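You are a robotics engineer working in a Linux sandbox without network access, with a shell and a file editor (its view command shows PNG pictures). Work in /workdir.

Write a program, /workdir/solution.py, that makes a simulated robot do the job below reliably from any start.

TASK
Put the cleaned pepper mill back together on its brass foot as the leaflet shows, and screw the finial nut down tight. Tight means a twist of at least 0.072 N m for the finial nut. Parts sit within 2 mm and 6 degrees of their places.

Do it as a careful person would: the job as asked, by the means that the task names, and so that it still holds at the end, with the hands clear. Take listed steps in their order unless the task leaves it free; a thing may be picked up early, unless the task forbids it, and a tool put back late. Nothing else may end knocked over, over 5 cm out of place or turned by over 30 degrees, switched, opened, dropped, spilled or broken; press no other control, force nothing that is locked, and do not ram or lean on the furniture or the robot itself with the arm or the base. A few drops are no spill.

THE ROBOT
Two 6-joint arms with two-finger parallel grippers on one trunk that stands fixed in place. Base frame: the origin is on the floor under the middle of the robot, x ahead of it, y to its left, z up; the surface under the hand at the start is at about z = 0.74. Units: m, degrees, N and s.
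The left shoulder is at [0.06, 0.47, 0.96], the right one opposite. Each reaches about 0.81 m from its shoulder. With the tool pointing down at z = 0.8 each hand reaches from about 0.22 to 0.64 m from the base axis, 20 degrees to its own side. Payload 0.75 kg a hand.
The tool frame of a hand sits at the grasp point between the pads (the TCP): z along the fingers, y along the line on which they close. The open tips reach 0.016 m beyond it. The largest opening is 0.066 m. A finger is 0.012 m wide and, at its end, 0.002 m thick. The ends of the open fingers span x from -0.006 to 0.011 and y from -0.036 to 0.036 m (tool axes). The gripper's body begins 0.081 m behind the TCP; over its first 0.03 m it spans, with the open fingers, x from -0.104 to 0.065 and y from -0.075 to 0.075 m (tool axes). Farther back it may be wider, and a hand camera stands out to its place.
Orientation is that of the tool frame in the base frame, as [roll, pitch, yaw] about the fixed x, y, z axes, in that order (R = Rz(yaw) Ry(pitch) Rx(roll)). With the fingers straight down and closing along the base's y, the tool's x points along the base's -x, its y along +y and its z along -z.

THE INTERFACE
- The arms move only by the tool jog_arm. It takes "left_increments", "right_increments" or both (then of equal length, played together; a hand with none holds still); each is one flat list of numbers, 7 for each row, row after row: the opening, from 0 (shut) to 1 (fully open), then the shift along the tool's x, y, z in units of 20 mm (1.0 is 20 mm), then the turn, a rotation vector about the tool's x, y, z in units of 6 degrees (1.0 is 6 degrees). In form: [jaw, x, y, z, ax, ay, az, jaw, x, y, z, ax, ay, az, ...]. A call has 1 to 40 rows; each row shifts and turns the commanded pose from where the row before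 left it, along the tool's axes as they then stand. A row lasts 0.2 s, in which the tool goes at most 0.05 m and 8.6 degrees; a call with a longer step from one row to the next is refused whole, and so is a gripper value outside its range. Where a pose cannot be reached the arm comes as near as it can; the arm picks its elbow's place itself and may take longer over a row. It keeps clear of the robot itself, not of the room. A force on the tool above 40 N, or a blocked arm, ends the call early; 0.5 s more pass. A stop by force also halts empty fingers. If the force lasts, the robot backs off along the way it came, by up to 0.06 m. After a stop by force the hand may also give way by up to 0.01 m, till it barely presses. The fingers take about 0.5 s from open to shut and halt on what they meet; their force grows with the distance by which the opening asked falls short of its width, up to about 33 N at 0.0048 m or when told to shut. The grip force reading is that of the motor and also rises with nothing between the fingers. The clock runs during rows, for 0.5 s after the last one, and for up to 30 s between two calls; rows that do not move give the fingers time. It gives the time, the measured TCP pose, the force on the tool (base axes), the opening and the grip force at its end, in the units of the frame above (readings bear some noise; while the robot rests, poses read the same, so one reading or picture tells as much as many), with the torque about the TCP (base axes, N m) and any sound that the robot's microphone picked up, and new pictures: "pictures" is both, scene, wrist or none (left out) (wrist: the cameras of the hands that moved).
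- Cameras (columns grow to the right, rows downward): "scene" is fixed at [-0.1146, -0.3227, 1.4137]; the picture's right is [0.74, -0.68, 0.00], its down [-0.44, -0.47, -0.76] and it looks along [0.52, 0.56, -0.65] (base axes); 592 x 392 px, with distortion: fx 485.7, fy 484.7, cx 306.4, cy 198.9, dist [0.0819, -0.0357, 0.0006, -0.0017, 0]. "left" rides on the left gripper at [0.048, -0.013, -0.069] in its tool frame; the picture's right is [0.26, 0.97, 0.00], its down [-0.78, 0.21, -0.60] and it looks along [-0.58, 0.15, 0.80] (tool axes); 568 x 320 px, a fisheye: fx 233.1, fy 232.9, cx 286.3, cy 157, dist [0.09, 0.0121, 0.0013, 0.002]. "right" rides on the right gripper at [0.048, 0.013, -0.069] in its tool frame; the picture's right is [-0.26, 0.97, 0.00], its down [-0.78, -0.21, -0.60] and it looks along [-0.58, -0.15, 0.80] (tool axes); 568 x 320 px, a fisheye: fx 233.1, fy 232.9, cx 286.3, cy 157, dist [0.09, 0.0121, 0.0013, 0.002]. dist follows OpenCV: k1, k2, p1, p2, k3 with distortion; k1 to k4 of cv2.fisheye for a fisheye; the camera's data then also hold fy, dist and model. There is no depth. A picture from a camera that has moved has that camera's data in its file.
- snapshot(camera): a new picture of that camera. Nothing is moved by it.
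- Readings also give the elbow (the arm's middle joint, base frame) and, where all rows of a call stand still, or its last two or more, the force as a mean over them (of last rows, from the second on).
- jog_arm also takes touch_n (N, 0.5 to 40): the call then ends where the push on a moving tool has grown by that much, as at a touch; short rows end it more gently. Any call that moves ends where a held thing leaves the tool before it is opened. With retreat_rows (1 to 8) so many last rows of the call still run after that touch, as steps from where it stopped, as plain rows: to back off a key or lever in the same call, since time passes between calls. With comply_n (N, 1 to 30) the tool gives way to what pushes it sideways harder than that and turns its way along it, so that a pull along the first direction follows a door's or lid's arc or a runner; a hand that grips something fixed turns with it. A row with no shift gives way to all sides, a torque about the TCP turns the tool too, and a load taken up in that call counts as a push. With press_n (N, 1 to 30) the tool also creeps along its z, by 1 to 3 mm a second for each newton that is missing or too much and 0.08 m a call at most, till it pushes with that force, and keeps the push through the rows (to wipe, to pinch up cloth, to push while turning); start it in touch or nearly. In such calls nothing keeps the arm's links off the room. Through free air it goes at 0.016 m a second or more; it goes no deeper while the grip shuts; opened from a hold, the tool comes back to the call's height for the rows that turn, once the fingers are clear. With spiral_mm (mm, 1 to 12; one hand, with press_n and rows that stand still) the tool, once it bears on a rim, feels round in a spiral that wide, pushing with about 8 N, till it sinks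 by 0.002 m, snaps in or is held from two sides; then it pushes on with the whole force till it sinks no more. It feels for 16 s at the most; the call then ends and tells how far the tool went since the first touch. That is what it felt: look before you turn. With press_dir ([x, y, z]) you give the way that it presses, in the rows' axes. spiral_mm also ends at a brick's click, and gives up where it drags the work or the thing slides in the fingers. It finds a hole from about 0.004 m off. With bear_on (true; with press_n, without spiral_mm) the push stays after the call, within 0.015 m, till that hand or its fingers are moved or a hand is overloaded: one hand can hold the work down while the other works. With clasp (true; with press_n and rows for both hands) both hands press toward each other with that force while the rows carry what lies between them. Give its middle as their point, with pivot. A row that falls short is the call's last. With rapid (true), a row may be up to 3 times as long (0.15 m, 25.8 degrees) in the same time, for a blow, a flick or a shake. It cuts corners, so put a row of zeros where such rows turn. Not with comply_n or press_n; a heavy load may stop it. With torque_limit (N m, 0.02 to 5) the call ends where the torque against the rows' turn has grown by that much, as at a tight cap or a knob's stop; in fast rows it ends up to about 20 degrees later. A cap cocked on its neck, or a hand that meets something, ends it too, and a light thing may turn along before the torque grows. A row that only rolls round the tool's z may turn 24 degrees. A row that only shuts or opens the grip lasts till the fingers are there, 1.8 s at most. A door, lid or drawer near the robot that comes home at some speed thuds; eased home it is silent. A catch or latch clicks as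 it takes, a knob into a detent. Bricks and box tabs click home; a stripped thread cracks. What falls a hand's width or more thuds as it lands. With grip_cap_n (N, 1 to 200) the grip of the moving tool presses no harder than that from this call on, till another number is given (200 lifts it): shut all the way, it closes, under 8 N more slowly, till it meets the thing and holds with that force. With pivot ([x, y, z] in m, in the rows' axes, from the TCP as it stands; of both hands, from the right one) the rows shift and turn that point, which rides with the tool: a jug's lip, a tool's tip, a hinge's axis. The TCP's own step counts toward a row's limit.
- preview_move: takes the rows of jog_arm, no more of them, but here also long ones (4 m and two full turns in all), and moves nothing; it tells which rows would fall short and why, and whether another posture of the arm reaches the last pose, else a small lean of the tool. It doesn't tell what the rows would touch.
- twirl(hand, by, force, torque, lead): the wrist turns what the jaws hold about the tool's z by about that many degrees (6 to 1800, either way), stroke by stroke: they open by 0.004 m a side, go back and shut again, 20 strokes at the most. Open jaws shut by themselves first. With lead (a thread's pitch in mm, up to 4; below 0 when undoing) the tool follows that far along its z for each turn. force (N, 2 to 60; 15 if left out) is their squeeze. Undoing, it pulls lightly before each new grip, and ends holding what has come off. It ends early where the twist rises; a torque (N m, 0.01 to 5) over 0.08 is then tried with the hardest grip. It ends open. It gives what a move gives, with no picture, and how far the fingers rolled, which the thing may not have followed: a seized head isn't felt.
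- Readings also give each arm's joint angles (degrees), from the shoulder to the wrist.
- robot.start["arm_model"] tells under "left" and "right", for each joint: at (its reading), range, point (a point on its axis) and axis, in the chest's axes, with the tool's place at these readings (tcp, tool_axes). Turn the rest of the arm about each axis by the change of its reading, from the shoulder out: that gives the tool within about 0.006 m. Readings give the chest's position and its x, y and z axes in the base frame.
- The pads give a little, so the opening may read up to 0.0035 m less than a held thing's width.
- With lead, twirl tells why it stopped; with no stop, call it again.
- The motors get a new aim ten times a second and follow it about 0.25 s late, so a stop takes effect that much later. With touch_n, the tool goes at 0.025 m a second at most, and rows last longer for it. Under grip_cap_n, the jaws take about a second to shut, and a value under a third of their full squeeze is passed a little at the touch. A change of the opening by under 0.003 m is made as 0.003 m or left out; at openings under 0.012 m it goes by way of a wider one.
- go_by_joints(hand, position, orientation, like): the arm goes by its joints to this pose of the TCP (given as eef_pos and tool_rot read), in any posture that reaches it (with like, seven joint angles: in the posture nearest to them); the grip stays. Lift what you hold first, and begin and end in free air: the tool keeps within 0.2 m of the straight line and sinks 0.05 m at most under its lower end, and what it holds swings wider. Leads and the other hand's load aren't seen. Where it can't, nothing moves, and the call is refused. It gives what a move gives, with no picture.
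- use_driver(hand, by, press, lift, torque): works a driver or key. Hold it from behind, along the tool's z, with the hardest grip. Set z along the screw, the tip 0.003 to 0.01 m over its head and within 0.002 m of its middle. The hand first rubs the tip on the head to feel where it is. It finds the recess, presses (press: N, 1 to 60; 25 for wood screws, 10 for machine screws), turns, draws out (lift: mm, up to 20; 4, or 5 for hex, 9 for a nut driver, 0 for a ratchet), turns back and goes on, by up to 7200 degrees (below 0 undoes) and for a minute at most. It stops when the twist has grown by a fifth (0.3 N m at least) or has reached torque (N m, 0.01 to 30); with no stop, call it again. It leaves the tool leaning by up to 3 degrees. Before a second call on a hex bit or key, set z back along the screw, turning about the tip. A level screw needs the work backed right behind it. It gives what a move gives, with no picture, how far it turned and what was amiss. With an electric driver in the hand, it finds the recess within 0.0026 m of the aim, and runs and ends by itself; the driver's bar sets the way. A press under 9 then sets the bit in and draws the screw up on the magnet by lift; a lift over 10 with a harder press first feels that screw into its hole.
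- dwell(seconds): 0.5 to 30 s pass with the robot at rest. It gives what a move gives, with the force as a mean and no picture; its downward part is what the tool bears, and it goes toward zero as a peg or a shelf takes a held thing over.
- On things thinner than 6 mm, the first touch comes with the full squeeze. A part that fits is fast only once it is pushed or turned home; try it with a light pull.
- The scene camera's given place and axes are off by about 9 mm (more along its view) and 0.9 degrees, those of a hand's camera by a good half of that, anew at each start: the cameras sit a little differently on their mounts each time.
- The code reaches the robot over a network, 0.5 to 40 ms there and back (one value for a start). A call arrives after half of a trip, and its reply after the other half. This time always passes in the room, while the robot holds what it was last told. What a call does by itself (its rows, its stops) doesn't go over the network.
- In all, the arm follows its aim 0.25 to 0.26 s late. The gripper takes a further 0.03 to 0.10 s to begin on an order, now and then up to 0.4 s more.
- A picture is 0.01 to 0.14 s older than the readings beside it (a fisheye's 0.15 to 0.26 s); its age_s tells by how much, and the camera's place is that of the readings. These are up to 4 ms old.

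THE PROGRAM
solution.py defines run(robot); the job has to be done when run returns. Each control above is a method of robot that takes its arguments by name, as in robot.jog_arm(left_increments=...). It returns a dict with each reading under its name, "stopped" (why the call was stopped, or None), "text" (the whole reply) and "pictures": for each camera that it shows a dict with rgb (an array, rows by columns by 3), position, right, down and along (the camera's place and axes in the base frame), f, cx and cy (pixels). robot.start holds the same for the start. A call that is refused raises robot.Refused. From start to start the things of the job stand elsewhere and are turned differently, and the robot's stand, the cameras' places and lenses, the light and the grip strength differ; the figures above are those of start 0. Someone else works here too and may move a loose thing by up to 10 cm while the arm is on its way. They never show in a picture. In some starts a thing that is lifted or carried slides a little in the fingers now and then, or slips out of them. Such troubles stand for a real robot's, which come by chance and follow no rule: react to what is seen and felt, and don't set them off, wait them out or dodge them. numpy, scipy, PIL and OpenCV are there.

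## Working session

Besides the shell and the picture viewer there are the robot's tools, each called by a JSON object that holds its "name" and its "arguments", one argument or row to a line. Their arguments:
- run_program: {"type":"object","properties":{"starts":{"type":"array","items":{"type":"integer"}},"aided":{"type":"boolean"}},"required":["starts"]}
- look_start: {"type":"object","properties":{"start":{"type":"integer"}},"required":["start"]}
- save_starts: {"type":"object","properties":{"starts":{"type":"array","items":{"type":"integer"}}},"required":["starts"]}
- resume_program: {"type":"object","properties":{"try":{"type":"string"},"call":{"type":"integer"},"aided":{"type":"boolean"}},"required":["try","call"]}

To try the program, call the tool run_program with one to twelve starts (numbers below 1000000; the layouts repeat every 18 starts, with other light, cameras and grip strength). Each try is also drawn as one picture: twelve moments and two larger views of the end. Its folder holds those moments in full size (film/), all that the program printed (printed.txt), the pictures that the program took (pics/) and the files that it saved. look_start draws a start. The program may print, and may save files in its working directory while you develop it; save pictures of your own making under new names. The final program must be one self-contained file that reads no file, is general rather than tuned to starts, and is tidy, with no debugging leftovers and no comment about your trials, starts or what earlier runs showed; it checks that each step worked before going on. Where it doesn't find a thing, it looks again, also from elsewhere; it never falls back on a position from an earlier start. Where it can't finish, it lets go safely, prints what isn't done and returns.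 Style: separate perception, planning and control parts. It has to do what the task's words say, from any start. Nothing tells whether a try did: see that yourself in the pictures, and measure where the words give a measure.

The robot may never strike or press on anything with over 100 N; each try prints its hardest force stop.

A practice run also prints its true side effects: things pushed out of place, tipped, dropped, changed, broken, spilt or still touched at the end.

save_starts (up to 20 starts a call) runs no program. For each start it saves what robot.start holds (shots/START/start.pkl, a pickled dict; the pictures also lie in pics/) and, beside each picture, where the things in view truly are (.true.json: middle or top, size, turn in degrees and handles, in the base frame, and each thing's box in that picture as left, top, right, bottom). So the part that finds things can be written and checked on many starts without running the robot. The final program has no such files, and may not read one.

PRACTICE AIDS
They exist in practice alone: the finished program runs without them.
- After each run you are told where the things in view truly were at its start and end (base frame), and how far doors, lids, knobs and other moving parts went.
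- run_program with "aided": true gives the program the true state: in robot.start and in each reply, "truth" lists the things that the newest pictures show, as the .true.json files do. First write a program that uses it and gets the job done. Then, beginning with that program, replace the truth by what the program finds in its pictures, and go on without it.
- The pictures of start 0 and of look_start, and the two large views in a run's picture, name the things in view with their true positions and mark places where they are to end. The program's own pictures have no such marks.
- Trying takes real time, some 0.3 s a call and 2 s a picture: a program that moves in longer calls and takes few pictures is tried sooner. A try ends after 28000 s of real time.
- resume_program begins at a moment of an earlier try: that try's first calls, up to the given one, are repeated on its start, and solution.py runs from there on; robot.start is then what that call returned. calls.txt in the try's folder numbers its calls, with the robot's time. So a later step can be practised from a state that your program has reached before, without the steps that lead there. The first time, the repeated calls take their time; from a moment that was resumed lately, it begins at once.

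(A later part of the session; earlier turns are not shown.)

```bash
cd /workdir && sed -n 1,520p solution.py
```

```text
"""Put the pepper mill together on its foot and screw the finial nut tight.

The hands' cameras find the parts by their outlines, and the same sightings calibrate the arms. Each part is then
threaded over the shaft in the leaflet's order and checked in a picture. A step that goes wrong is begun anew.
"""
import contextlib
import copy
import functools
import itertools
import math
from dataclasses import dataclass, replace

import cv2
import numpy as np
from scipy.spatial.distance import cdist
from scipy.spatial.transform import Rotation

# =====================================================================
# Geometry and kinematics (metres and radians unless a name says otherwise)
# =====================================================================

MM = 1e-3
DEG = math.pi / 180
UP = np.array([0.0, 0.0, 1.0])
DOWN = np.diag([-1.0, 1.0, -1.0])   # tool axes with the fingers straight down
TABLE = 0.74
HANDS = ("left", "right")

SHOULDER = {"left": np.array([0.06, 0.47, 0.96]), "right": np.array([0.06, -0.47, 0.96])}
UPPER_ARM = np.array([0.0596, 0.0, 0.3])
FOREARM = 0.3
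WRIST_TO_TCP = 0.1998
FULL_GAP = 0.066
JOINT_LOW = np.array([-175, -104, 2, -175, -105, -175]) * DEG
JOINT_HIGH = np.array([175, 70, 178, 175, 126, 175]) * DEG


def rot_y(a):
    c, s = math.cos(a), math.sin(a)
    return np.array([[c, 0, s], [0, 1, 0], [-s, 0, c]])


def rot_z(a):
    c, s = math.cos(a), math.sin(a)
    return np.array([[c, -s, 0], [s, c, 0], [0, 0, 1]])


def rotation(vector):
    return cv2.Rodrigues(np.asarray(vector, float))[0]


def rotation_vector(matrix):
    return Rotation.from_matrix(matrix).as_rotvec()


def wrap(angle, period=2 * math.pi):
    return (angle + period / 2) % period - period / 2


def norm(vector):
    return float(np.linalg.norm(vector))


def at_height(point, z):
    return np.array([point[0], point[1], z])


def tool_axes(yaw, tilt=0.0):
    """Fingers down and closing level, the camera's side away from `yaw`, the fingers swung toward it by `tilt`."""
    return rot_z(yaw) @ rot_y(-tilt) @ DOWN


def yaw_and_tilt(axes):
    yaw = math.atan2(-axes[0, 1], axes[1, 1])
    return yaw, math.atan2(axes[0, 2] * math.cos(yaw) + axes[1, 2] * math.sin(yaw), -axes[2, 2])


class Trouble(Exception):
    """A step did not go as planned."""


def forward(hand, q):
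    """Tool pose of the nominal arm at joint angles q."""
    waist = rot_z(-q[0])
    forearm = waist @ rot_y(q[1] + q[2])
    axes = forearm @ rot_z(-q[3]) @ rot_y(q[4]) @ rot_z(-q[5])
    elbow = SHOULDER[hand] + waist @ rot_y(q[1]) @ UPPER_ARM
    return elbow + FOREARM * forearm[:, 2] + WRIST_TO_TCP * axes[:, 2], axes


def inverse(hand, point, axes):
    """Joint angles of the nominal arm (elbow up, wrist bent down); None beyond its reach."""
    w = point - WRIST_TO_TCP * axes[:, 2] - SHOULDER[hand]
    upper, reach = norm(UPPER_ARM), norm(w)
    cosine = (reach ** 2 - upper ** 2 - FOREARM ** 2) / (2 * upper * FOREARM)
    if abs(cosine) >= 1:
        return None
    bend, crank = math.acos(cosine), math.atan2(UPPER_ARM[0], UPPER_ARM[2])
    lead = math.atan2(FOREARM * math.sin(bend), upper + FOREARM * cosine)
    q0, q1, q2 = -math.atan2(w[1], w[0]), math.atan2(math.hypot(w[0], w[1]), w[2]) - lead - crank, bend + crank
    m = (rot_z(-q0) @ rot_y(q1 + q2)).T @ axes
    return np.array([q0, q1, q2, -math.atan2(m[1, 2], m[0, 2]), math.acos(np.clip(m[2, 2], -1, 1)),
                     -math.atan2(m[2, 1], -m[2, 0])])


class ArmModel:
    """An arm's kinematics with the errors that calibration has found in it."""

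    FINGERTIPS = np.array([0.005, 0.0, 0.012])
    # How large the errors may be: joint readings, place and lean of the base, turn and place of the camera.
    SPREAD = np.repeat([2.5 * DEG, 8 * MM, 0.5 * DEG, 0.3 * DEG, 0.4 * MM], [6, 3, 2, 3, 3])

    def __init__(self, hand, mount_at, mount_axes):
        self.hand, self.mount_at, self.mount_axes = hand, mount_at, mount_axes      # the camera's, in tool axes
        self.set_errors(np.zeros(len(self.SPREAD)))

    def set_errors(self, errors):
        self.errors = errors
        self.offsets, self.shift, self.lean = errors[:6], errors[6:9], rotation([*errors[9:11], 0])
        turn = rotation(errors[11:14])
        self.camera_at = self.FINGERTIPS + turn @ (self.mount_at - self.FINGERTIPS) + errors[14:]
        self.camera_axes = turn @ self.mount_axes

    def tool(self, q):
        point, axes = forward(self.hand, q + self.offsets)
        base = SHOULDER[self.hand]
        return base + self.shift + self.lean @ (point - base), self.lean @ axes

    def forearm(self, q):
        """Points along the forearm."""
        point, axes = self.tool(q)
        direction = (rot_z(-q[0]) @ rot_y(q[1] + q[2]))[:, 2]
        return point - WRIST_TO_TCP * axes[:, 2] - np.outer(np.linspace(0, FOREARM, 11), direction)

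    def camera(self, q):
        point, axes = self.tool(q)
        return point + axes @ self.camera_at, axes @ self.camera_axes

    def joints(self, point, axes, margin=1 * DEG):
        """Joint readings that put the tool at a pose; None if it is out of reach."""
        base = SHOULDER[self.hand]
        q = inverse(self.hand, base + self.lean.T @ (point - base - self.shift), self.lean.T @ axes)
        if q is None:
            return None
        q = q - self.offsets
        inside = (q > JOINT_LOW + margin).all() and (q < JOINT_HIGH - margin).all()
        return q if inside and q[2] > 16 * DEG + 3 * margin and q[4] > 11 * DEG + 3 * margin else None

    def polar(self, point):
        """Bearing and distance of a point from the shoulder, seen from above."""
        x, y, _ = point - SHOULDER[self.hand]
        return math.atan2(y, x), math.hypot(x, y)

    def from_polar(self, bearing, distance, z):
        return at_height(SHOULDER[self.hand][:2] + distance * np.array([math.cos(bearing), math.sin(bearing)]), z)


# =====================================================================
# The parts of the mill
# =====================================================================

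class Shape:
    """Solids of revolution on one axis, each given by its outline (radius, height), counterclockwise.

    screens: further solids, which only hide
    """

    CELL = 0.1 * MM

    def __init__(self, outlines, screens=(), materials=()):
        self.outlines, self.materials = outlines, materials
        self.radius, self.height = np.concatenate([*outlines, *screens]).max(0)
        self.slimmest = self.radius         # half its least width from above
        solid = np.zeros((int(self.height / self.CELL) + 8, int(self.radius / self.CELL) + 8), np.uint8)
        for outline in [*outlines, *screens]:
            cv2.fillPoly(solid, [np.round(outline / self.CELL).astype(np.int32)], 1)
        self.solid = cv2.erode(solid, np.ones((7, 7), np.uint8)) > 0

    def hides(self, points, eye):
        """Which points, in the shape's axes, it hides from an eye."""
        reach = min(math.hypot(self.height, 2 * self.radius), 0.12)
        sight = (eye - points) / np.linalg.norm(eye - points, axis=1, keepdims=True)
        path = points[:, None] + sight[:, None] * np.arange(0.5 * MM, reach, 1.2 * MM)[:, None]
        rows = (path[..., 2] / self.CELL).astype(int)
        columns = (np.hypot(path[..., 0], path[..., 1]) / self.CELL).astype(int)
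        inside = (rows >= 0) & (rows < self.solid.shape[0]) & (columns < self.solid.shape[1])
        return (self.solid[rows * inside, columns * inside] & inside).any(1)

    def contours(self, eye, spacing):
        """Points and directions of the rims and outlines that an eye sees."""
        away, heading = math.hypot(eye[0], eye[1]), math.atan2(eye[1], eye[0])
        points, directions = [], []
        for outline in self.outlines:
            sides = np.roll(outline, -1, 0) - outline
            normals = np.c_[sides[:, 1], -sides[:, 0]] / np.linalg.norm(sides, axis=1, keepdims=True)
            for (r, z), side, normal, before in zip(outline, sides, normals, np.roll(normals, 1, 0)):
                angles = np.linspace(0, 2 * math.pi, int(2 * math.pi * r / spacing), endpoint=False)
                faces = [n[0] * (away * np.cos(angles - heading) - r) + n[1] * (eye[2] - z) > 0
                         for n in (normal, before)]
                angles = angles[faces[0] | faces[1] if normal @ before < 0.6 else faces[0] ^ faces[1]]
                points.append(np.c_[r * np.cos(angles), r * np.sin(angles), np.full(len(angles), z)])
                directions.append(np.c_[-np.sin(angles), np.cos(angles), np.zeros(len(angles))])
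                graze = normal[0] * r - normal[1] * (eye[2] - z)
                if normal[0] > 0 and abs(graze) < normal[0] * away:
                    count = max(1, round(norm(side) * away / norm(eye) / spacing))
                    along = (r, z) + side * ((np.arange(count) + 0.5) / count)[:, None]
                    for angle in heading + math.acos(graze / (normal[0] * away)) * np.array([-1, 1]):
                        spread = np.array([[math.cos(angle), math.sin(angle), 0], [0, 0, 1]])
                        points.append(along @ spread)
                        directions.append(np.tile(side @ spread / norm(side), (count, 1)))
        points, directions = np.concatenate(points), np.concatenate(directions)
        seen = ~self.hides(points, eye)
        return points[seen], directions[seen]


class Part:
    """A part of the mill, standing upright. The numbers are given in mm and degrees.

    seat: height of its underside over the table in the finished mill
    grip: height of the fingers' ends over its underside when it is held
    width: the gripper's reading then
    waist: the height at which it is best gripped when it has fallen over
    tilts: at which it can lie then
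    keyed: its hole is square like the shaft
    two_sided: it is the same both ways up
    """

    def __init__(self, name, material, seat, grip, width, waist, tilts, outline, keyed=False, two_sided=False):
        self.name, self.material, self.tilts, self.keyed, self.two_sided = name, material, tilts, keyed, two_sided
        self.seat, self.grip, self.width, self.waist = seat * MM, np.array([0, 0, grip * MM]), width * MM, waist * MM
        self.outline = np.array(outline, float) * MM
        self.shape = Shape([self.outline], materials={material})
        self.radius, self.height = self.shape.radius, self.shape.height
        self.lowest_grip, self.thinnest = self.grip[2], self.width

    def span(self, direction):
        return self.width

    def lies(self):
        """All the ways in which the part may rest on the table."""
        headings = range(0, 180 if self.two_sided else 360, 15)
        return [self] + [Fallen(self, tilt * DEG, heading * DEG) for tilt in self.tilts
                         for heading in (headings if tilt < 180 else [0])]


class Fallen:
    """A part that lies on the table, tipped by `tilt` toward `heading`; it serves as its own shape.

    Its place is the point of the table under its middle, and `grip` leads from there to its waist.
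    """

    def __init__(self, part, tilt, heading):
        self.part, self.tilt, self.heading, self.shape = part, tilt, heading, self
        self.name, self.materials = part.name, part.shape.materials
        self.upright = FOOT_AND_SHAFT if part is FOOT else part.shape
        self.axes = rot_z(heading) @ rot_y(tilt)
        radii, heights = np.concatenate(self.upright.outlines).T
        levels = heights * math.cos(tilt) + np.outer([-1, 1], radii * math.sin(tilt))
        self.base = at_height(-self.axes[:, 2] * part.height / 2, -levels.min())
        self.grip = self.base + self.axes[:, 2] * part.waist
        self.width = part.width if part is FOOT else 2 * radii[np.abs(heights - part.waist) < 8 * MM].max()
        self.height, self.radius = np.ptp(levels), math.hypot(part.radius, part.height / 2 * math.sin(tilt))
        self.inverted = tilt > 170 * DEG
        self.slimmest = part.radius if self.inverted else min(part.radius, part.height / 2)
        self.lowest_grip = max(self.grip[2] - 8 * MM, 2 * MM)
        self.thinnest = min(self.width, 2 * self.slimmest - 6 * MM)

    def span(self, direction):
        """The width that it takes up along a level direction."""
        radii, heights = np.concatenate(self.upright.outlines).T
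        along = self.axes[:, 2] @ direction
        return 2 * (np.abs((heights - self.part.height / 2) * along) + radii * math.sqrt(max(0, 1 - along ** 2))).max()

    def contours(self, eye, spacing):
        points, directions = self.upright.contours((eye - self.base) @ self.axes, spacing)
        return self.base + points @ self.axes.T, directions @ self.axes.T


# How a material's logarithmic colour differs from the mat's (red over green, green over blue, light), and its spread.
MATERIALS = {"brass": ((0.14, 0.25, -0.25), (0.07, 0.11, 0.25)),
             "wood": ((0.2, 0.03, -0.8), (0.07, 0.04, 0.25)),
             "dark": ((0.025, -0.03, -0.53), (0.03, 0.03, 0.17)),
             "bright": ((0.085, -0.07, -0.03), (0.035, 0.03, 0.23))}

# In the leaflet's order.
PARTS = [
    Part("mill foot", "brass", 0, 98, 6, 85, [103],
         [(0, 0), (30, 0), (31.3, 7.5), (29, 12), (19, 12), (19, 17), (16.5, 17), (16.5, 12), (0, 12)]),
    Part("cone burr", "dark", 12, 5, 21.2, 5.5, [90, 110, 180],
         [(3.6, 0), (11, 0), (10.4, 8), (7.5, 17), (3.6, 17)], keyed=True),
    Part("ring burr", "dark", 12, 4.5, 31.1, 6.6, [90],
         [(12.5, 0), (15.7, 0), (15.7, 13.4), (12.5, 13.4)], two_sided=True),
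    Part("spring", "bright", 29, 5, 12.7, 7.6, [90],
         [(5.4, 0), (6.8, 0), (6.8, 15.3), (5.4, 15.3)], two_sided=True),
    Part("shaft guide", "bright", 45, 2.5, 36.1, 3.9, [90],
         [(4.6, 0), (18.5, 0), (18.5, 7.7), (4.6, 7.7)], two_sided=True),
    Part("tall barrel", "wood", 12, 35, 50.4, 18, [96, 180],
         [(19.4, 0), (27.7, 0), (28.1, 10.7), (25.9, 21.3), (24.6, 31.7), (25.3, 41.5), (23, 41.7),
          (23, 47.4), (19.4, 47.4)]),
    Part("brass band", "brass", 54, 3.5, 52.7, 5.6, [90],
         [(23, 0), (26.3, 0), (26.3, 11.3), (23, 11.3)], two_sided=True),
    Part("short barrel", "wood", 60.5, 13, 54, 21, [84, 180],
         [(13.7, 0), (22.6, 0), (22.6, 4.3), (25.1, 4.3), (24.9, 16), (27, 22.5), (26.9, 28.8), (13.7, 28.8)]),
    Part("drive plate", "bright", 90, 5, 16.7, 1, [180],
         [(3.6, 0), (19.5, 0), (19.5, 2), (8.7, 2), (8.8, 11.3), (3.6, 11.3)], keyed=True),
    Part("mill head", "wood", 91, 4.5, 55.3, 6, [180],
         [(4.5, 12), (10, 12), (10, 1), (21, 1), (21, 0), (26.8, 0), (28.4, 4), (27.1, 18), (22.3, 26.4),
          (13, 31), (4.5, 31.5)]),
    Part("finial nut", "brass", 123, 7, 21, 12, [86],
         [(0, 8), (2.6, 8), (2.6, 0), (8.6, 0), (8.6, 2.3), (6.5, 4.5), (10.7, 7.3), (10.7, 16), (4.3, 20), (0, 20)]),
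]
FOOT, NUT = PARTS[0], PARTS[-1]
SHAFT_SQUARE, SHAFT_TOP = 121 * MM, 134 * MM        # heights at which the square shaft and its threaded tip end
NUT_RESTS, PITCH = 128 * MM, 0.8 * MM               # the nut's height before its thread takes, and its way per turn
NUT_TURNS = (NUT_RESTS - NUT.seat) / PITCH
TIGHT = 0.072                                       # N m
SHAFT_OUTLINE = np.array([(0, 12), (3.5, 12), (3.5, 121), (2.5, 122), (2.5, 134), (0, 134)]) * MM
FOOT_AND_SHAFT = Shape([FOOT.outline, SHAFT_OUTLINE])


@functools.cache
def mill_shape(count):
    """The mill with its first `count` parts in place."""
    parts = PARTS[:count]
    return Shape([part.outline + [0, part.seat] for part in parts], materials={part.material for part in parts})


# =====================================================================
# Perception: pictures and what can be measured in one
# =====================================================================

WORK_AREA = np.array([[0.17, -0.40], [0.70, 0.58]])     # where on the table things are looked for
FINGER_END = 0.016                                      # tool z of the fingers' ends

# A finger in tool axes (mm, y from its pad outward): three edges that a hand's camera sees, and its hull.
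FINGER_EDGES = np.array([[(1.4, 0, 15.2), (7.2, 0, 15.2)], [(9.8, 3.2, 12.3), (13.9, 12.0, -8.2)],
                         [(-10.3, 2.7, -11.9), (-1.6, 0.2, 12.2)]]) * MM
FINGER_HULL = np.array([(-0.6, 0, 15.2), (9.1, 0, 15.2), (9.2, 2, 15.2), (15.1, 14.5, -14), (19, 23, -30),
                        (20, 45, -45), (12, 75, -60), (-30, 60, -75), (-30, 7, -62), (-18.3, 4.9, -34),
                        (24, 7, -50)]) * MM


def grid(*spans):
    return np.stack(np.meshgrid(*spans, indexing="ij"), -1).reshape(-1, len(spans))


def circle(count):
    angles = np.linspace(0, 2 * math.pi, count, endpoint=False)
    return np.c_[np.cos(angles), np.sin(angles)]


def cylinder(place, radius, height):
    rims = [np.c_[radius * circle(int(radius / MM) + 1), np.full(int(radius / MM) + 1, z)]
            for z in np.linspace(0, height, int(height / 0.012) + 2)]
    return np.concatenate(rims + [rims[-1] * [0.5, 0.5, 1]]) + place


def sample(image, pixels):
    """The image's values at pixels of any shape; zero outside it."""
    flat = pixels.reshape(-1, 2).astype(np.float32)
    padded = np.resize(flat, (len(flat) // 512 + 1, 512, 2))
    values = cv2.remap(image, padded, None, cv2.INTER_CUBIC)
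    return values.reshape(-1, *image.shape[2:])[:len(flat)].reshape(*pixels.shape[:-1], *image.shape[2:])


def climb(score, start, steps, rounds=4):
    """The nearest peak of a score that rates many parameter vectors at once; the steps halve each round."""
    best, moves = np.array(start, float), grid(*[[0, -1, 1]] * len(start)) * steps
    for _ in range(rounds):
        for _ in range(8):
            values = score(best + moves)
            best = best + moves[values.argmax()]
            if values.argmax() == 0:
                break
        moves = moves / 2
    return best, float(values.max())


@dataclass
class Blob:
    pixel: np.ndarray
    pixels: float           # radius in the picture
    radius: float
    colour: np.ndarray      # as in MATERIALS


class Picture:
    """A picture of a hand's fisheye camera, with the readings of the arm that carries it."""

    def __init__(self, data, model, q, gap):
        self.rgb, self.model, self.q, self.gap = data["rgb"], model, q, gap
        self.focal, self.middle = np.array([data["f"], data["fy"]]), np.array([data["cx"], data["cy"]])
        self.bend = np.r_[np.asarray(data["dist"])[::-1], 1.0]
        self.edge_maps = {}
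        self.settle()

    def settle(self):
        """Take the camera's place from the arm's model as it now stands."""
        self.eye, self.axes = self.model.camera(self.q)
        self.tool = self.model.tool(self.q)

    def project(self, points):
        local = (points - self.eye) @ self.axes
        spread = np.hypot(local[..., 0], local[..., 1]) + 1e-12
        angle = np.arctan2(spread, local[..., 2])
        scale = angle * np.polyval(self.bend, angle ** 2) / spread
        return local[..., :2] * scale[..., None] * self.focal + self.middle

    def rays(self, pixels):
        """Lines of sight in the camera's axes."""
        flat = (pixels - self.middle) / self.focal
        spread = np.hypot(flat[..., 0], flat[..., 1]) + 1e-12
        angles = np.linspace(0, 1.6, 800)
        angle = np.interp(spread, angles * np.polyval(self.bend, angles ** 2), angles)
        return np.concatenate([flat * (np.sin(angle) / spread)[..., None], np.cos(angle)[..., None]], -1)

    def on_plane(self, pixels, z):
        rays = self.rays(pixels) @ self.axes.T
        return self.eye + rays * ((z - self.eye[2]) / np.minimum(rays[..., 2], -1e-3))[..., None]

    def pixel_size(self, point):
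        return norm(point - self.eye) / self.focal[0]

    def from_tool(self, points):
        return self.tool[0] + points @ self.tool[1].T

    def finger(self, points, side):
        return self.from_tool((points + [0, self.gap / 2, 0]) * [1, side, 1])

    def blank(self, mask, points):
        cv2.fillConvexPoly(mask, cv2.convexHull(self.project(points).round().astype(np.int32)), 0)

    def clear(self):
        """Mask of the pixels that show neither a finger nor the lens's rim."""
        mask = np.zeros(self.rgb.shape[:2], np.uint8)
        cv2.circle(mask, tuple(int(v) for v in self.middle), int(1.2 * self.focal[0]), 1, -1)
        for side in (-1, 1):
            self.blank(mask, self.finger(FINGER_HULL, side))
        return cv2.erode(mask, np.ones((5, 5), np.uint8), borderValue=0)

    def without(self, things):
        """This picture less the pixels behind some convex things, each given by points round it."""
        rest = copy.copy(self)
        rest.clear = self.clear.copy()
        for points in things:
            if ((points - self.eye) @ self.axes[:, 2] > 0).all():
                self.blank(rest.clear, points)
        return rest

    def shows(self, points):
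        columns, rows = np.moveaxis(self.project(points).round().astype(int), -1, 0)
        return self.clear[rows.clip(0, self.clear.shape[0] - 1), columns.clip(0, self.clear.shape[1] - 1)] > 0

    def edge_map(self, blur):
        """The colour gradient's outer product (xx, xy, yy) at each pixel."""
        if blur not in self.edge_maps:
            smooth = cv2.GaussianBlur(self.rgb.astype(np.float32), (0, 0), blur)
            dx, dy = (cv2.Scharr(smooth, -1, *order, scale=1 / 32) for order in ((1, 0), (0, 1)))
            self.edge_maps[blur] = np.dstack([(dx * dx).mean(2), (dx * dy).mean(2), (dy * dy).mean(2)])
        return self.edge_maps[blur]

    def normals(self, points, directions):
        along = self.project(points + directions * 1e-4) - self.project(points)
        return along[..., ::-1] * [1, -1] / (np.linalg.norm(along, axis=-1, keepdims=True) + 1e-12)

    def edge_strength(self, points, normals, blur=0.6):
        """How plainly an edge with the given normal shows at each point: about 0 for none, 1 for a clear one."""
        xx, xy, yy = np.moveaxis(sample(self.edge_map(blur), self.project(points)), -1, 0)
        across = xx * normals[:, 0] ** 2 + 2 * xy * normals[:, 0] * normals[:, 1] + yy * normals[:, 1] ** 2
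        across = np.sqrt(np.maximum(2 * across - xx - yy, 0))
        return np.log1p(across / 6) / 1.5

    def tones(self):
        return np.log(cv2.GaussianBlur(self.rgb.astype(np.float32), (0, 0), 1.0) + 10)

    def redness(self):
        return self.tones[..., 0] - self.tones[..., 1]

    def table(self):
        """For each pixel, the point of the table at which it looks."""
        rows, columns = self.rgb.shape[:2]
        return self.on_plane(grid(range(rows), range(columns))[:, ::-1], TABLE).reshape(rows, columns, 3)

    def mat(self):
        """Mask of the bare mat: wide, even areas that are green or, in glare, fade from green to white."""
        near = ((self.table[..., :2] > WORK_AREA[0] - 0.05) & (self.table[..., :2] < WORK_AREA[1] + 0.05)).all(2)
        near &= self.clear > 0
        over_red, over_blue, light = -self.redness, self.tones @ [0, 1, -1], self.tones[..., 1]
        green = near & (over_red + over_blue > 0.13) & (over_red > -0.03) & (over_blue > 0.03) & (light > 4)
        if green.sum() < 500:
            return green
        green = near & (over_red > np.median(over_red[green]) - 0.08) & (over_blue > 0.03) & (light > 4)
        slope = np.sqrt(self.edge_map(1.2)[..., 0] + self.edge_map(1.2)[..., 2])
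        even = (slope < 1.5 + 2.5 * np.median(slope[green])) & (green | near & (light > 5.45) & (over_red > -0.02))
        count, labels = cv2.connectedComponents(even.astype(np.uint8), connectivity=4)
        areas = np.linalg.norm(self.table - self.eye, axis=2) ** 2 / self.focal[0] ** 2
        total, greens = (np.bincount(labels[mask], areas[mask], count) for mask in (even, even & green))
        return ((total > 0.05 ** 2) & (greens > 0.15 * total))[labels] & even

    def blobs(self):
        """The patches that stand out from the bare mat."""
        inside = ((self.table[..., :2] > WORK_AREA[0]) & (self.table[..., :2] < WORK_AREA[1])).all(2)
        depth = cv2.distanceTransform((~self.mat & (self.clear > 0)).astype(np.uint8), cv2.DIST_L2, 5)
        depth = cv2.GaussianBlur(depth, (0, 0), 1.0)
        peaks = np.argwhere(inside & (depth > 3) & (depth >= cv2.dilate(depth, np.ones((7, 7)))))
        disc = grid(*[np.linspace(-1, 1, 17)] * 2)
        found = []
        for row, column in sorted(peaks, key=lambda peak: -depth[tuple(peak)]):
            pixel, radius = np.array([column, row], float), depth[row, column]
            ring = pixel + (1.35 * radius + 5) * circle(32)
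            on_mat = sample(self.mat.astype(np.float32), ring) > 0.5
            if on_mat.mean() > 0.35 and all(norm(pixel - blob.pixel) > blob.pixels for blob in found):
                red, green, blue = (sample(self.tones, pixel + radius * disc[np.hypot(*disc.T) <= 1]).mean(0)
                                    - np.median(sample(self.tones, ring[on_mat]), axis=0))
                size = radius * self.pixel_size(self.on_plane(pixel, TABLE + 0.01))
```

```bash
cd /workdir && sed -n 520,1050p solution.py
```

```text
                size = radius * self.pixel_size(self.on_plane(pixel, TABLE + 0.01))
                found.append(Blob(pixel, radius, size, np.array([red - green, green - blue, green])))
        return found


# =====================================================================
# Perception: finding and measuring parts
# =====================================================================

@dataclass
class Fit:
    """How well a shape at a place explains a picture."""

    shape: object
    place: np.ndarray       # middle of the shape's underside
    strength: float         # mean strength of its edges
    length: float           # of the edges in view, in pixels
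    share: float            # of the edges that are in view
    height: float           # mean height of the edges that were seen, over `place`
    light: float            # brightness along the edges, which are fainter in shadow

    @property
    def good(self):
        return self.strength > 0.55 and self.share > 0.7

    @property
    def absent(self):
        return self.strength < 0.003 * min(self.light, 100) and self.share > 0.7


class Outline:
    """The contours of a shape near a place, to be laid over a picture."""

    def __init__(self, picture, shape, place):
        self.picture, self.pixel = picture, picture.pixel_size(place + UP * shape.height / 2)
        self.spacing = max(1.5 * self.pixel, shape.radius / 10)
        points, directions = shape.contours(picture.eye - place, self.spacing)
        pixels, shown = picture.project(points + place), picture.shows(points + place)
        hull = cv2.convexHull(pixels.astype(np.float32))
        normals = picture.normals(points[shown] + place, directions[shown])
        self.points, self.share = points[shown] + place, shown.mean()
        self.outward = normals * np.sign(((pixels[shown] - pixels.mean(0)) * normals).sum(1))[:, None]
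        self.outermost = np.array([cv2.pointPolygonTest(hull, tuple(pixel), True) for pixel in pixels[shown]]) < 0.8

    def edges(self, shifts, blur=0.6, every=1):
        return self.picture.edge_strength(self.points[::every] + shifts[:, None], self.outward[::every], blur)

    def rate(self, shifts, rough=False, by_colour=False):
        """How well the contours fit at each shift; by_colour: it also counts that all parts are redder than the mat."""
        every = 1 + rough * (len(self.points) // 70)
        rating = self.edges(shifts, 1.0 if rough else 0.6, every).mean(1)
        if by_colour and self.outermost.any():
            pixels = self.picture.project(self.points[self.outermost][::every] + shifts[:, None])
            outward = self.outward[self.outermost][::every]
            inside, outside = (sample(self.picture.redness, pixels + step * outward) for step in (-1.5, 1.5))
            rating = rating + 0.3 * np.clip((inside - outside) / 0.08, -1, 1).mean(1)
        return rating


def best_shift(outlines, reach, axes=np.eye(2, 3), by_colour=False):
    """The one shift along the given axes at which some outlines fit best, and their mean rating there."""
    def rate(shifts, rough=False):
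        return np.mean([outline.rate(shifts @ axes, rough, by_colour) for outline in outlines], axis=0)

    pixel = outlines[0].pixel
    shifts = grid(*[np.linspace(-reach, reach, 2 * math.ceil(reach / pixel / 1.5) + 1)] * len(axes))
    shift, rating = climb(rate, shifts[rate(shifts, rough=True).argmax()], 0.7 * pixel)
    return shift @ axes, rating


def locate(picture, shape, guess, reach, axes=np.eye(2, 3)):
    """Fit a shape to a picture, shifting it from a guess along the given axes."""
    outline = Outline(picture, shape, guess)
    if len(outline.points) < 12:
        return Fit(shape, guess, 0.0, 0.0, 0.0, 0.0, 0.0)
    shift, strength = best_shift([outline], reach, axes, by_colour=isinstance(shape, Fallen))
    height = np.average(outline.points[:, 2] - guess[2], weights=outline.edges(shift[None])[0] + 1e-6)
    share = outline.share * picture.shows(outline.points + shift).mean()
    length = len(outline.points) * outline.spacing / outline.pixel
    light = np.median(sample(picture.rgb, picture.project(outline.points + shift)))
    return Fit(shape, guess + shift, strength, length, share, height, light)


def relocate(picture, shape, guess):
    """Like locate, for a thing that should be near the guess but may have been shifted by about its radius."""
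    near, far = (locate(picture, shape, guess, reach) for reach in (6 * MM, 8 * MM + 0.8 * shape.radius))
    return far if far.good and far.strength > 1.15 * near.strength else near


def locate_held(picture, shape, guess):
    """Like locate, for a thing between the fingers, which may have slid down in them."""
    slid = locate(picture, shape, guess, 5 * MM, picture.tool[1].T)
    return slid if (guess - slid.place)[2] > 1.8 * MM else locate(picture, shape, guess, 3 * MM)


def locate_on_shaft(picture, place, part):
    """Fit a part along the shaft, on which the parts before it sit; the fit's place is that of its underside."""
    *below, outline = mill_shape(PARTS.index(part) + 1).outlines
    place, shape = locate(picture, Shape(below, [outline]), place, 4 * MM).place, Shape([outline], below)
    fits = [locate(picture, shape, place + UP * lift, 4 * MM, UP[None])
            for lift in np.arange(0, SHAFT_TOP + 4 * MM - part.seat, 6 * MM)]
    best = max(fits, key=lambda fit: fit.strength * (1.15 if fit is fits[0] else 1))
    return replace(best, place=best.place + UP * part.seat)


def identify(picture, blobs, shapes):
    """Match blobs to (part, shape) by colour, size and edges; gives (score, part, fit), each part and place once."""
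    matches = []
    for blob, (part, shape) in itertools.product(blobs, shapes):
        size = math.log(blob.radius / np.clip(blob.radius, shape.slimmest + 3 * MM, shape.radius + 3 * MM)) / 0.25
        tint = min(norm((blob.colour - colour) / spread) for colour, spread in map(MATERIALS.get, shape.materials))
        oddness = tint ** 2 + size ** 2
        guess = at_height(picture.on_plane(blob.pixel, TABLE + shape.height / 2), TABLE)
        if oddness < 20 and picture.pixel_size(guess) < 1.8 * MM:
            fit = locate(picture, shape, guess, 4 * MM + max(shape.radius, shape.height - shape.radius) / 4)
            if fit.good:
                matches.append(((fit.strength - 0.45) * 10 * (fit.length / 100) ** 0.3 - 0.2 * oddness, part, fit))
    chosen = []
    for score, part, fit in sorted(matches, key=lambda match: -match[0]):
        if score > 0 and all(part is not other and norm(fit.place - found.place) > part.radius + other.radius - 5 * MM
                             for _, other, found in chosen):
            chosen.append((score, part, fit))
    return chosen


def find_lie(pictures, part, guess):
    """How several pictures show a part to lie near a guess: gives a rating, the part or a Fallen, and its place."""
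    def rate(body, guess, reach):
        outlines = [Outline(picture, body.shape, guess) for picture in pictures]
        outlines = [outline for outline in outlines if outline.share > 0.3]
        shift, rating = best_shift(outlines, reach, by_colour=True) if outlines else (0, 0)
        return rating + 0.1 * (body is not part and not body.inverted), body, guess + shift

    best = max((rate(body, guess, 6 * MM + part.radius / 3) for body in part.lies()), key=lambda lie: lie[0])
    _, body, place = best
    if body is part or body.inverted:
        return best
    turned = [Fallen(part, body.tilt, body.heading + turn * DEG) for turn in range(-9, 10, 3)]
    return max((rate(body, place, 2 * MM) for body in turned), key=lambda lie: lie[0])


def find_mount(pictures):
    """Shift a hand's camera in its model till the fingers lie where these pictures show them."""
    along = np.concatenate([np.linspace(a, b, count) for (a, b), count in zip(FINGER_EDGES, (6, 10, 12))])
    directions = np.repeat(np.diff(FINGER_EDGES, axis=1)[:, 0], (6, 10, 12), axis=0)
    edges = []
    for picture in pictures:
        for side in (-1, 1):
            points = picture.finger(along, side)
            outward = -side * picture.normals(points, picture.finger(along + directions, side) - points)
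            edges.append((picture, points, outward))

    def contrast(shifts):
        total = 0
        for picture, points, outward in edges:
            green = picture.tones @ np.float32([-1, 2.2, -1])
            pixels = picture.project(points - (shifts @ picture.tool[1].T)[:, None])
            step = sample(green, pixels - 2 * outward) - sample(green, pixels + 2 * outward)
            total = total + np.clip(step, -0.3, 0.4).mean(1)
        return total

    def sharpness(shifts):
        return sum(picture.edge_strength(points - (shifts @ picture.tool[1].T)[:, None], outward).mean(1)
                   for picture, points, outward in edges) / len(edges)

    shifts = grid(np.arange(-12, 13, 1.2), np.arange(-12, 13, 1.2), np.arange(-16, 17, 2.5)) * MM
    shift, _ = climb(contrast, shifts[contrast(shifts).argmax()], np.array([0.6, 0.6, 1.2]) * MM, 2)
    return climb(sharpness, shift, np.array([0.3, 0.3, 0.5]) * MM)


# =====================================================================
# Perception: calibration of the arms from what they see
# =====================================================================

@dataclass(eq=False)
class Mark:
    """A place where a thing stands or stood."""

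    place: np.ndarray


@dataclass
class Sighting:
    hand: str
    q: np.ndarray
    ray: np.ndarray         # toward a point of the thing's axis, in the camera's axes
    height: float           # of that point
    mark: Mark
    error: float            # angle


class Calibration:
    """Bundle adjustment: the arms' errors and the marks' places that best explain all sightings."""

    def __init__(self, models):
        self.models, self.sightings = models, []

    def add(self, picture, fit, mark):
        point = fit.place + UP * fit.height
        ray = (point - picture.eye) @ picture.axes
        error = (0.25 + 1.5 / math.sqrt(fit.length) + (1 - fit.share)) / picture.focal[0]
        self.sightings.append(Sighting(picture.model.hand, picture.q, ray / norm(ray), point[2], mark, error))

    def solve(self, rounds=3, tolerance=1.5):
        """Sightings that are off by much more than `tolerance` times their error count for little."""
        marks = list(dict.fromkeys(s.mark for s in self.sightings))
        spread = ArmModel.SPREAD
        for _ in range(rounds):
            size = 2 * len(spread) + 2 * len(marks)
            prior = np.r_[np.tile(spread, 2), np.full(2 * len(marks), 0.1)] ** -2
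            normal = np.diag(prior)
            gradient = prior * np.r_[self.models["left"].errors, self.models["right"].errors, np.zeros(2 * len(marks))]
            for index, hand in enumerate(HANDS):
                sightings = [s for s in self.sightings if s.hand == hand]
                if not sightings:
                    continue
                misses, by_errors, by_place = self.linearise(self.models[hand], sightings)
                slopes = np.zeros((len(sightings), 3, size))
                slopes[..., index * len(spread):(index + 1) * len(spread)] = by_errors
                for slope, sighting, block in zip(slopes, sightings, by_place):
                    first = 2 * len(spread) + 2 * marks.index(sighting.mark)
                    slope[:, first:first + 2] = block
                weighted = (slopes / (1 + (misses ** 2).sum(1) / tolerance ** 2)[:, None, None]).reshape(-1, size)
                normal += weighted.T @ slopes.reshape(-1, size)
                gradient += weighted.T @ misses.ravel()
            step = -np.linalg.solve(normal, gradient)
            for hand, change in zip(HANDS, step[:2 * len(spread)].reshape(2, -1)):
                self.models[hand].set_errors(self.models[hand].errors + change)
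            for mark, change in zip(marks, step[2 * len(spread):].reshape(-1, 2)):
                mark.place = mark.place + [*change, 0]

    @staticmethod
    def linearise(model, sightings):
        """Misses in units of each sighting's error, and their slopes by the arm's errors and by the mark's place."""
        postures, posture_of = np.unique([s.q for s in sightings], axis=0, return_inverse=True)
        points = np.array([at_height(s.mark.place, s.height) for s in sightings])
        rays, errors = np.array([s.ray for s in sightings]), np.array([[s.error] for s in sightings])
        known = model.errors

        def misses(change=0.0, shift=0.0):
            model.set_errors(known + change)
            eyes, axes = (np.array(values)[posture_of.ravel()] for values in zip(*map(model.camera, postures)))
            local = np.einsum("ni,nij->nj", points + shift - eyes, axes)
            return (local / np.linalg.norm(local, axis=1, keepdims=True) - rays) / errors

        by_errors = np.stack([misses(change=1e-6 * unit) for unit in np.eye(len(known))], -1)
        by_place = np.stack([misses(shift=1e-6 * unit) for unit in np.eye(2, 3)], -1)
        present = misses()
        return present, (by_errors - present[..., None]) / 1e-6, (by_place - present[..., None]) / 1e-6


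# =====================================================================
# Perception: the scene
# =====================================================================

class Scene:
    """What is known of the table: the mat, the leaflet, the loose parts and the mill as far as it is built."""

    CELL = 5 * MM
    LEAFLET_WIDTH, LEAFLET_HEIGHT, LEAFLET_LEAN = 0.42, 0.265, 0.4

    def __init__(self, models):
        self.calibration = Calibration(models)
        self.marks = {}             # of the parts that stand on the mat; the foot's is the mill's
        self.built = 1              # how many parts sit in their places
        self.held = None
        self.fallen = {}            # how the parts lie that aren't upright
        self.unsure = set()         # parts that may have fallen and haven't been looked at closely since

    def body(self, part):
        return self.fallen.get(part, part)

    def shape(self, part):
        return mill_shape(self.built) if self.body(part) is FOOT else self.body(part).shape

    def shapes(self, part):
        """The shapes in which a part may turn up."""
        return [body.shape for body in part.lies()] if part in self.unsure else [self.shape(part)]

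    def place(self, part):
        if part not in self.marks:
            raise Trouble("the place of the %s isn't known" % part.name)
        return self.marks[part].place

    def stands(self, part):
        """Whether a part is known to be upright."""
        return part not in self.unsure and part not in self.fallen

    def solids(self, part, place, margin=0.0, built=None):
        """Points round the convex pieces of a part; the foot bears the mill, which may be thought further built."""
        body = self.body(part)
        if body is not FOOT:
            return [cylinder(place, body.radius + margin, body.height + margin)]
        pieces = [(piece.radius, piece.seat + piece.height) for piece in PARTS[:built or self.built]]
        return [cylinder(place, radius + margin, height + margin) for radius, height in [(4 * MM, SHAFT_TOP), *pieces]]

    @property
    def loose(self):
        return [part for part in [FOOT] + PARTS[self.built:] if part is not self.held]

    def first_sight(self, pictures):
        """Name the parts and calibrate the arms from pictures of the whole table."""
        self.name_parts(pictures)
        for tolerance in (12, 4, 2):
            self.calibration.solve(3, tolerance)
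        self.drop_ghosts(self.adjust(pictures, 6 * MM))
        self.map_table(pictures)
        for picture in pictures:
            if len(self.marks) < len(PARTS):
                picture.settle()
                self.observe(picture)
        self.adjust(pictures, 3 * MM)

    def name_parts(self, pictures):
        """Mark each part where the pictures best agree that it is, the surest part first."""
        shapes = [(part, part.shape) for part in PARTS]
        finds = [(picture, *match) for picture in pictures for match in identify(picture, picture.blobs(), shapes)]
        while finds:
            groups = [[other for other in finds if other[2] is part and norm(other[3].place - fit.place) < 0.04]
                      for _, _, part, fit in finds]
            group = max(groups, key=lambda group: sum(find[1] for find in group))
            part, mark = group[0][2], Mark(np.median([find[3].place for find in group], axis=0))
            self.marks[part] = mark
            for picture, _, _, fit in group:
                self.calibration.add(picture, fit, mark)
            finds = [find for find in finds if find[2] is not part and norm(find[3].place - mark.place) > part.radius]

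    def adjust(self, pictures, reach):
        """Calibrate anew from fits of all marked parts in all pictures; gives these fits as (part, fit)."""
        fits = []
        self.calibration.sightings.clear()
        for picture in pictures:
            picture.settle()
            fits += self.measure(picture, reach).items()
        self.calibration.solve()
        return fits

    def drop_ghosts(self, fits):
        """Forget the marks that most pictures don't bear out, and those that lie on a surer part."""
        marks, self.marks = self.marks, {}
        for part, mark in marks.items():
            absent = [fit.absent for other, fit in fits if other is part and fit.share > 0.7]
            taken = any(norm(mark.place - self.place(other)) < other.radius for other in self.marks)
            if not taken and sum(absent) <= len(absent) / 2:
                self.marks[part] = mark

    def measure(self, picture, reach):
        """Fit the parts that should be in a picture; the good fits serve the calibration."""
        fits = {part: locate(picture, self.shape(part), mark.place, reach) for part, mark in self.marks.items()
                if picture.pixel_size(mark.place) < 2 * MM}
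        for part, fit in fits.items():
            self.learn(picture, part, fit)
        return fits

    def learn(self, picture, part, fit):
        if fit.good and self.stands(part):
            self.calibration.add(picture, fit, self.marks[part])

    def observe(self, picture):
        """Take in a picture: refine the calibration and follow parts that have been moved or were missing."""
        fits = self.measure(picture, 4 * MM)
        standing = {part: mark.place for part, mark in self.marks.items() if not (part in fits and fits[part].absent)}
        seen = {part: fit.place for part, fit in fits.items() if fit.good and part not in self.unsure}
        rest = picture.without(solid for part, place in (standing | seen).items() if part not in self.unsure
                               for solid in self.solids(part, place, (1.5 if part in seen else 4) * MM, self.built + 1))
        shapes = [(part, shape) for part in self.loose if part not in seen for shape in self.shapes(part)]
        for score, part, fit in identify(rest, rest.blobs(), shapes):
            doubtful = part in standing and (part not in self.unsure or norm(fit.place - standing[part]) > 0.04)
            if fit.share > 0.8 and self.margin(fit.place) > 6 * MM and score > (4 if doubtful else 0.5):
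                self.renew(part, fit.place, fit.shape)
                self.learn(picture, part, fit)
        self.calibration.solve(1)
        picture.settle()

    def verify(self, picture, part):
        """Fit a part that should be close by, and follow it if it has been shifted."""
        fit = relocate(picture, self.shape(part), self.place(part))
        if fit.absent:
            del self.marks[part]
        elif fit.good and norm(fit.place - self.place(part)) > 4 * MM:
            self.renew(part, fit.place, fit.shape)
            self.learn(picture, part, fit)
        return fit

    def judge(self, pictures, part):
        """Settle how a part lies from pictures of it."""
        for picture in pictures:
            picture.settle()
        rating, body, place = find_lie(pictures, part, self.place(part))
        if rating < 0.5:
            self.lose(part)
            raise Trouble("the %s is not where it seemed to be" % part.name)
        self.renew(part, place, body)
        self.unsure.discard(part)

    def renew(self, part, place=None, shape=None):
        """A part has been touched or moved, so older sightings no longer tell where it is."""
        self.marks[part] = Mark(at_height(self.place(part) if place is None else place, TABLE))
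        self.fallen.pop(part, None)
        if isinstance(shape, Fallen):
            self.fallen[part] = shape

    def lose(self, part):
        """A part is nowhere that is known, and may lie any way."""
        self.marks.pop(part, None)
        self.fallen.pop(part, None)
        self.doubt(part)

    def doubt(self, part):
        if part is not FOOT or self.built == 1 and self.held in (None, FOOT):
            self.unsure.add(part)

    def map_table(self, pictures):
        """Find the mat's extent and the leaflet, which hides an oblong of it."""
        self.xs, self.ys = (np.arange(low - 0.05, high + 0.05, self.CELL) for low, high in WORK_AREA.T)
        cells = grid(self.xs, self.ys, [TABLE])
        views, hits = np.zeros((2, len(cells)))
        for picture in pictures:
            picture.settle()
            shown = picture.shows(cells)
            views, hits = views + shown, hits + shown * sample(picture.mat.astype(np.float32), picture.project(cells))
        mat = (hits > 0.2 * views + 0.3).reshape(len(self.xs), -1).astype(np.float32)
        half = round(self.LEAFLET_WIDTH / 2 / self.CELL)
        pattern = np.ones((21, 2 * half + 11), np.float32)
        pattern[10:, 5:-5] = -1
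        row, column = np.unravel_index(cv2.filter2D(mat - 0.4, -1, pattern).argmax(), mat.shape)
        self.leaflet = np.array([self.xs[row], self.ys[column]])        # middle of its front edge
        whole = cv2.morphologyEx(mat.astype(np.uint8), cv2.MORPH_CLOSE, np.ones((19, 19), np.uint8), borderValue=0)
        self.margins = cv2.distanceTransform(whole, cv2.DIST_L2, 5) * self.CELL

    def margin(self, point):
        """How far a point lies inside the mat."""
        return self.margins[np.abs(self.xs - point[0]).argmin(), np.abs(self.ys - point[1]).argmin()]


# =====================================================================
# Planning: how to stand at a part, which way to go, where to build
# =====================================================================

TRAVEL_HEIGHT = 0.96
LOWEST_ON_SHAFT = 0.802         # with the tool any lower, the shaft would meet the gripper's body
TRUNK = 0.178                   # x of the robot's front, which overhangs the table
PAD_MIDDLE = 4 * MM             # tool x
PLAY = 18 * MM                  # by which the fingers open wider than a part
TILTS = (0, 10, -10, 20, -20, 30, -30, 40)      # degrees by which a hand may lean to reach a part
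PARKING = {"left": np.array([0.33, 0.50, 1.04]), "right": np.array([0.33, -0.47, 1.04])}

# Boxes round the gripper's rail, motor, wrist and camera: low and high corners in tool axes (mm).
GRIPPER_BOXES = np.array([[(-24, -80, -105), (24, 80, -76)], [(-118, -24, -142), (-60, 24, -92)],
                          [(-60, -28, -200), (28, 28, -100)], [(24, -28, -100), (65, 28, -55)]]) * MM


@dataclass
class Stance:
    """How a hand stands to take a part or to let it go."""

    hand: str
    point: np.ndarray
    axes: np.ndarray
    spot: np.ndarray        # middle of the part's underside, in tool axes
    gap: float              # of the open fingers
    room: float = 0.0       # least distance between the gripper and other things
    merit: float = 0.0


def opening(width, play=PLAY):
    return min(FULL_GAP, max(width, 0.014) + play)


@functools.lru_cache
def gripper_boxes(gap):
    boxes = list(GRIPPER_BOXES)
    for front, back in itertools.pairwise(np.array([16, 8, -2, -14, -28, -44, -76]) * MM):
        taper = min(1, (FINGER_END - back) / 0.06)
        low = (-2 * MM - 0.026 * taper, gap / 2, back)
        high = (0.01 + 0.018 * taper, gap / 2 + 3 * MM + 0.027 * taper, front)
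        boxes += [(low, high), np.sort(np.array([low, high]) * [1, -1, 1], axis=0)]
    return np.array(boxes)


def room(obstacles, boxes, poses):
    """Least distance, up to 0.05 m, between points and boxes that ride on the tool through the poses."""
    least = 0.05
    for point, axes in poses:
        local = (obstacles - point) @ axes
        local = local[((local > boxes[:, 0].min(0) - least) & (local < boxes[:, 1].max(0) + least)).all(1), None]
        least = np.maximum(boxes[:, 0] - local, local - boxes[:, 1]).max(2).min(initial=least)
    return least


def headroom(point, axes):
    """How far the gripper's body is above the table."""
    return point[2] + (GRIPPER_BOXES * axes[2]).min(1).sum(1).min() - TABLE


def upright_tilt(fallen, axes):
    """The tilt at which a tool holds a part upright that it has taken, with these axes, as it lay."""
    x, _, z = axes.T @ fallen.axes[:, 2]
    return wrap(math.atan2(-x, -z), math.pi if fallen.part.two_sided else 2 * math.pi)


class Planner:
    def __init__(self, scene, models):
        self.scene, self.models = scene, models
        self.failures = []      # stances that have been tried and not carried through

    # ----- obstacles and reach

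    def obstacles(self, without=None, mill=None, built=None):
        """Points on all that a gripper must keep clear of; the mill may be thought of elsewhere or further built."""
        scene = self.scene
        front, middle = scene.leaflet
        z, y = grid(np.arange(0, scene.LEAFLET_HEIGHT + 0.01, 0.01),
                    np.linspace(-0.5, 0.5, 43) * (scene.LEAFLET_WIDTH + 0.02)).T
        points = [np.c_[front + scene.LEAFLET_LEAN * z, middle + y, TABLE + z],
                  grid([TRUNK], np.arange(-0.5, 0.6, 0.012), [0.772, 0.804, 0.836])]
        points += [cylinder(at_height(SHOULDER[hand], 0.83), 0.055, 0.17) for hand in HANDS]
        for part, mark in scene.marks.items():
            if part is not without and part not in PARTS[1:built or 0]:
                points += scene.solids(part, mill if part is FOOT and mill is not None else mark.place, built=built)
        return np.concatenate(points)

    def above(self, hand, point, axes):
        """Where the tool gets to the travelling height: straight above the point or, at a stretch, further in."""
        model = self.models[hand]
        bearing, distance = model.polar(point)
        for inward in np.arange(0, 0.2, 0.01):
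            top = model.from_polar(bearing, distance - inward, max(point[2], TRAVEL_HEIGHT))
            if model.joints(top, axes, 2 * DEG) is not None:
                return top
        return None
```

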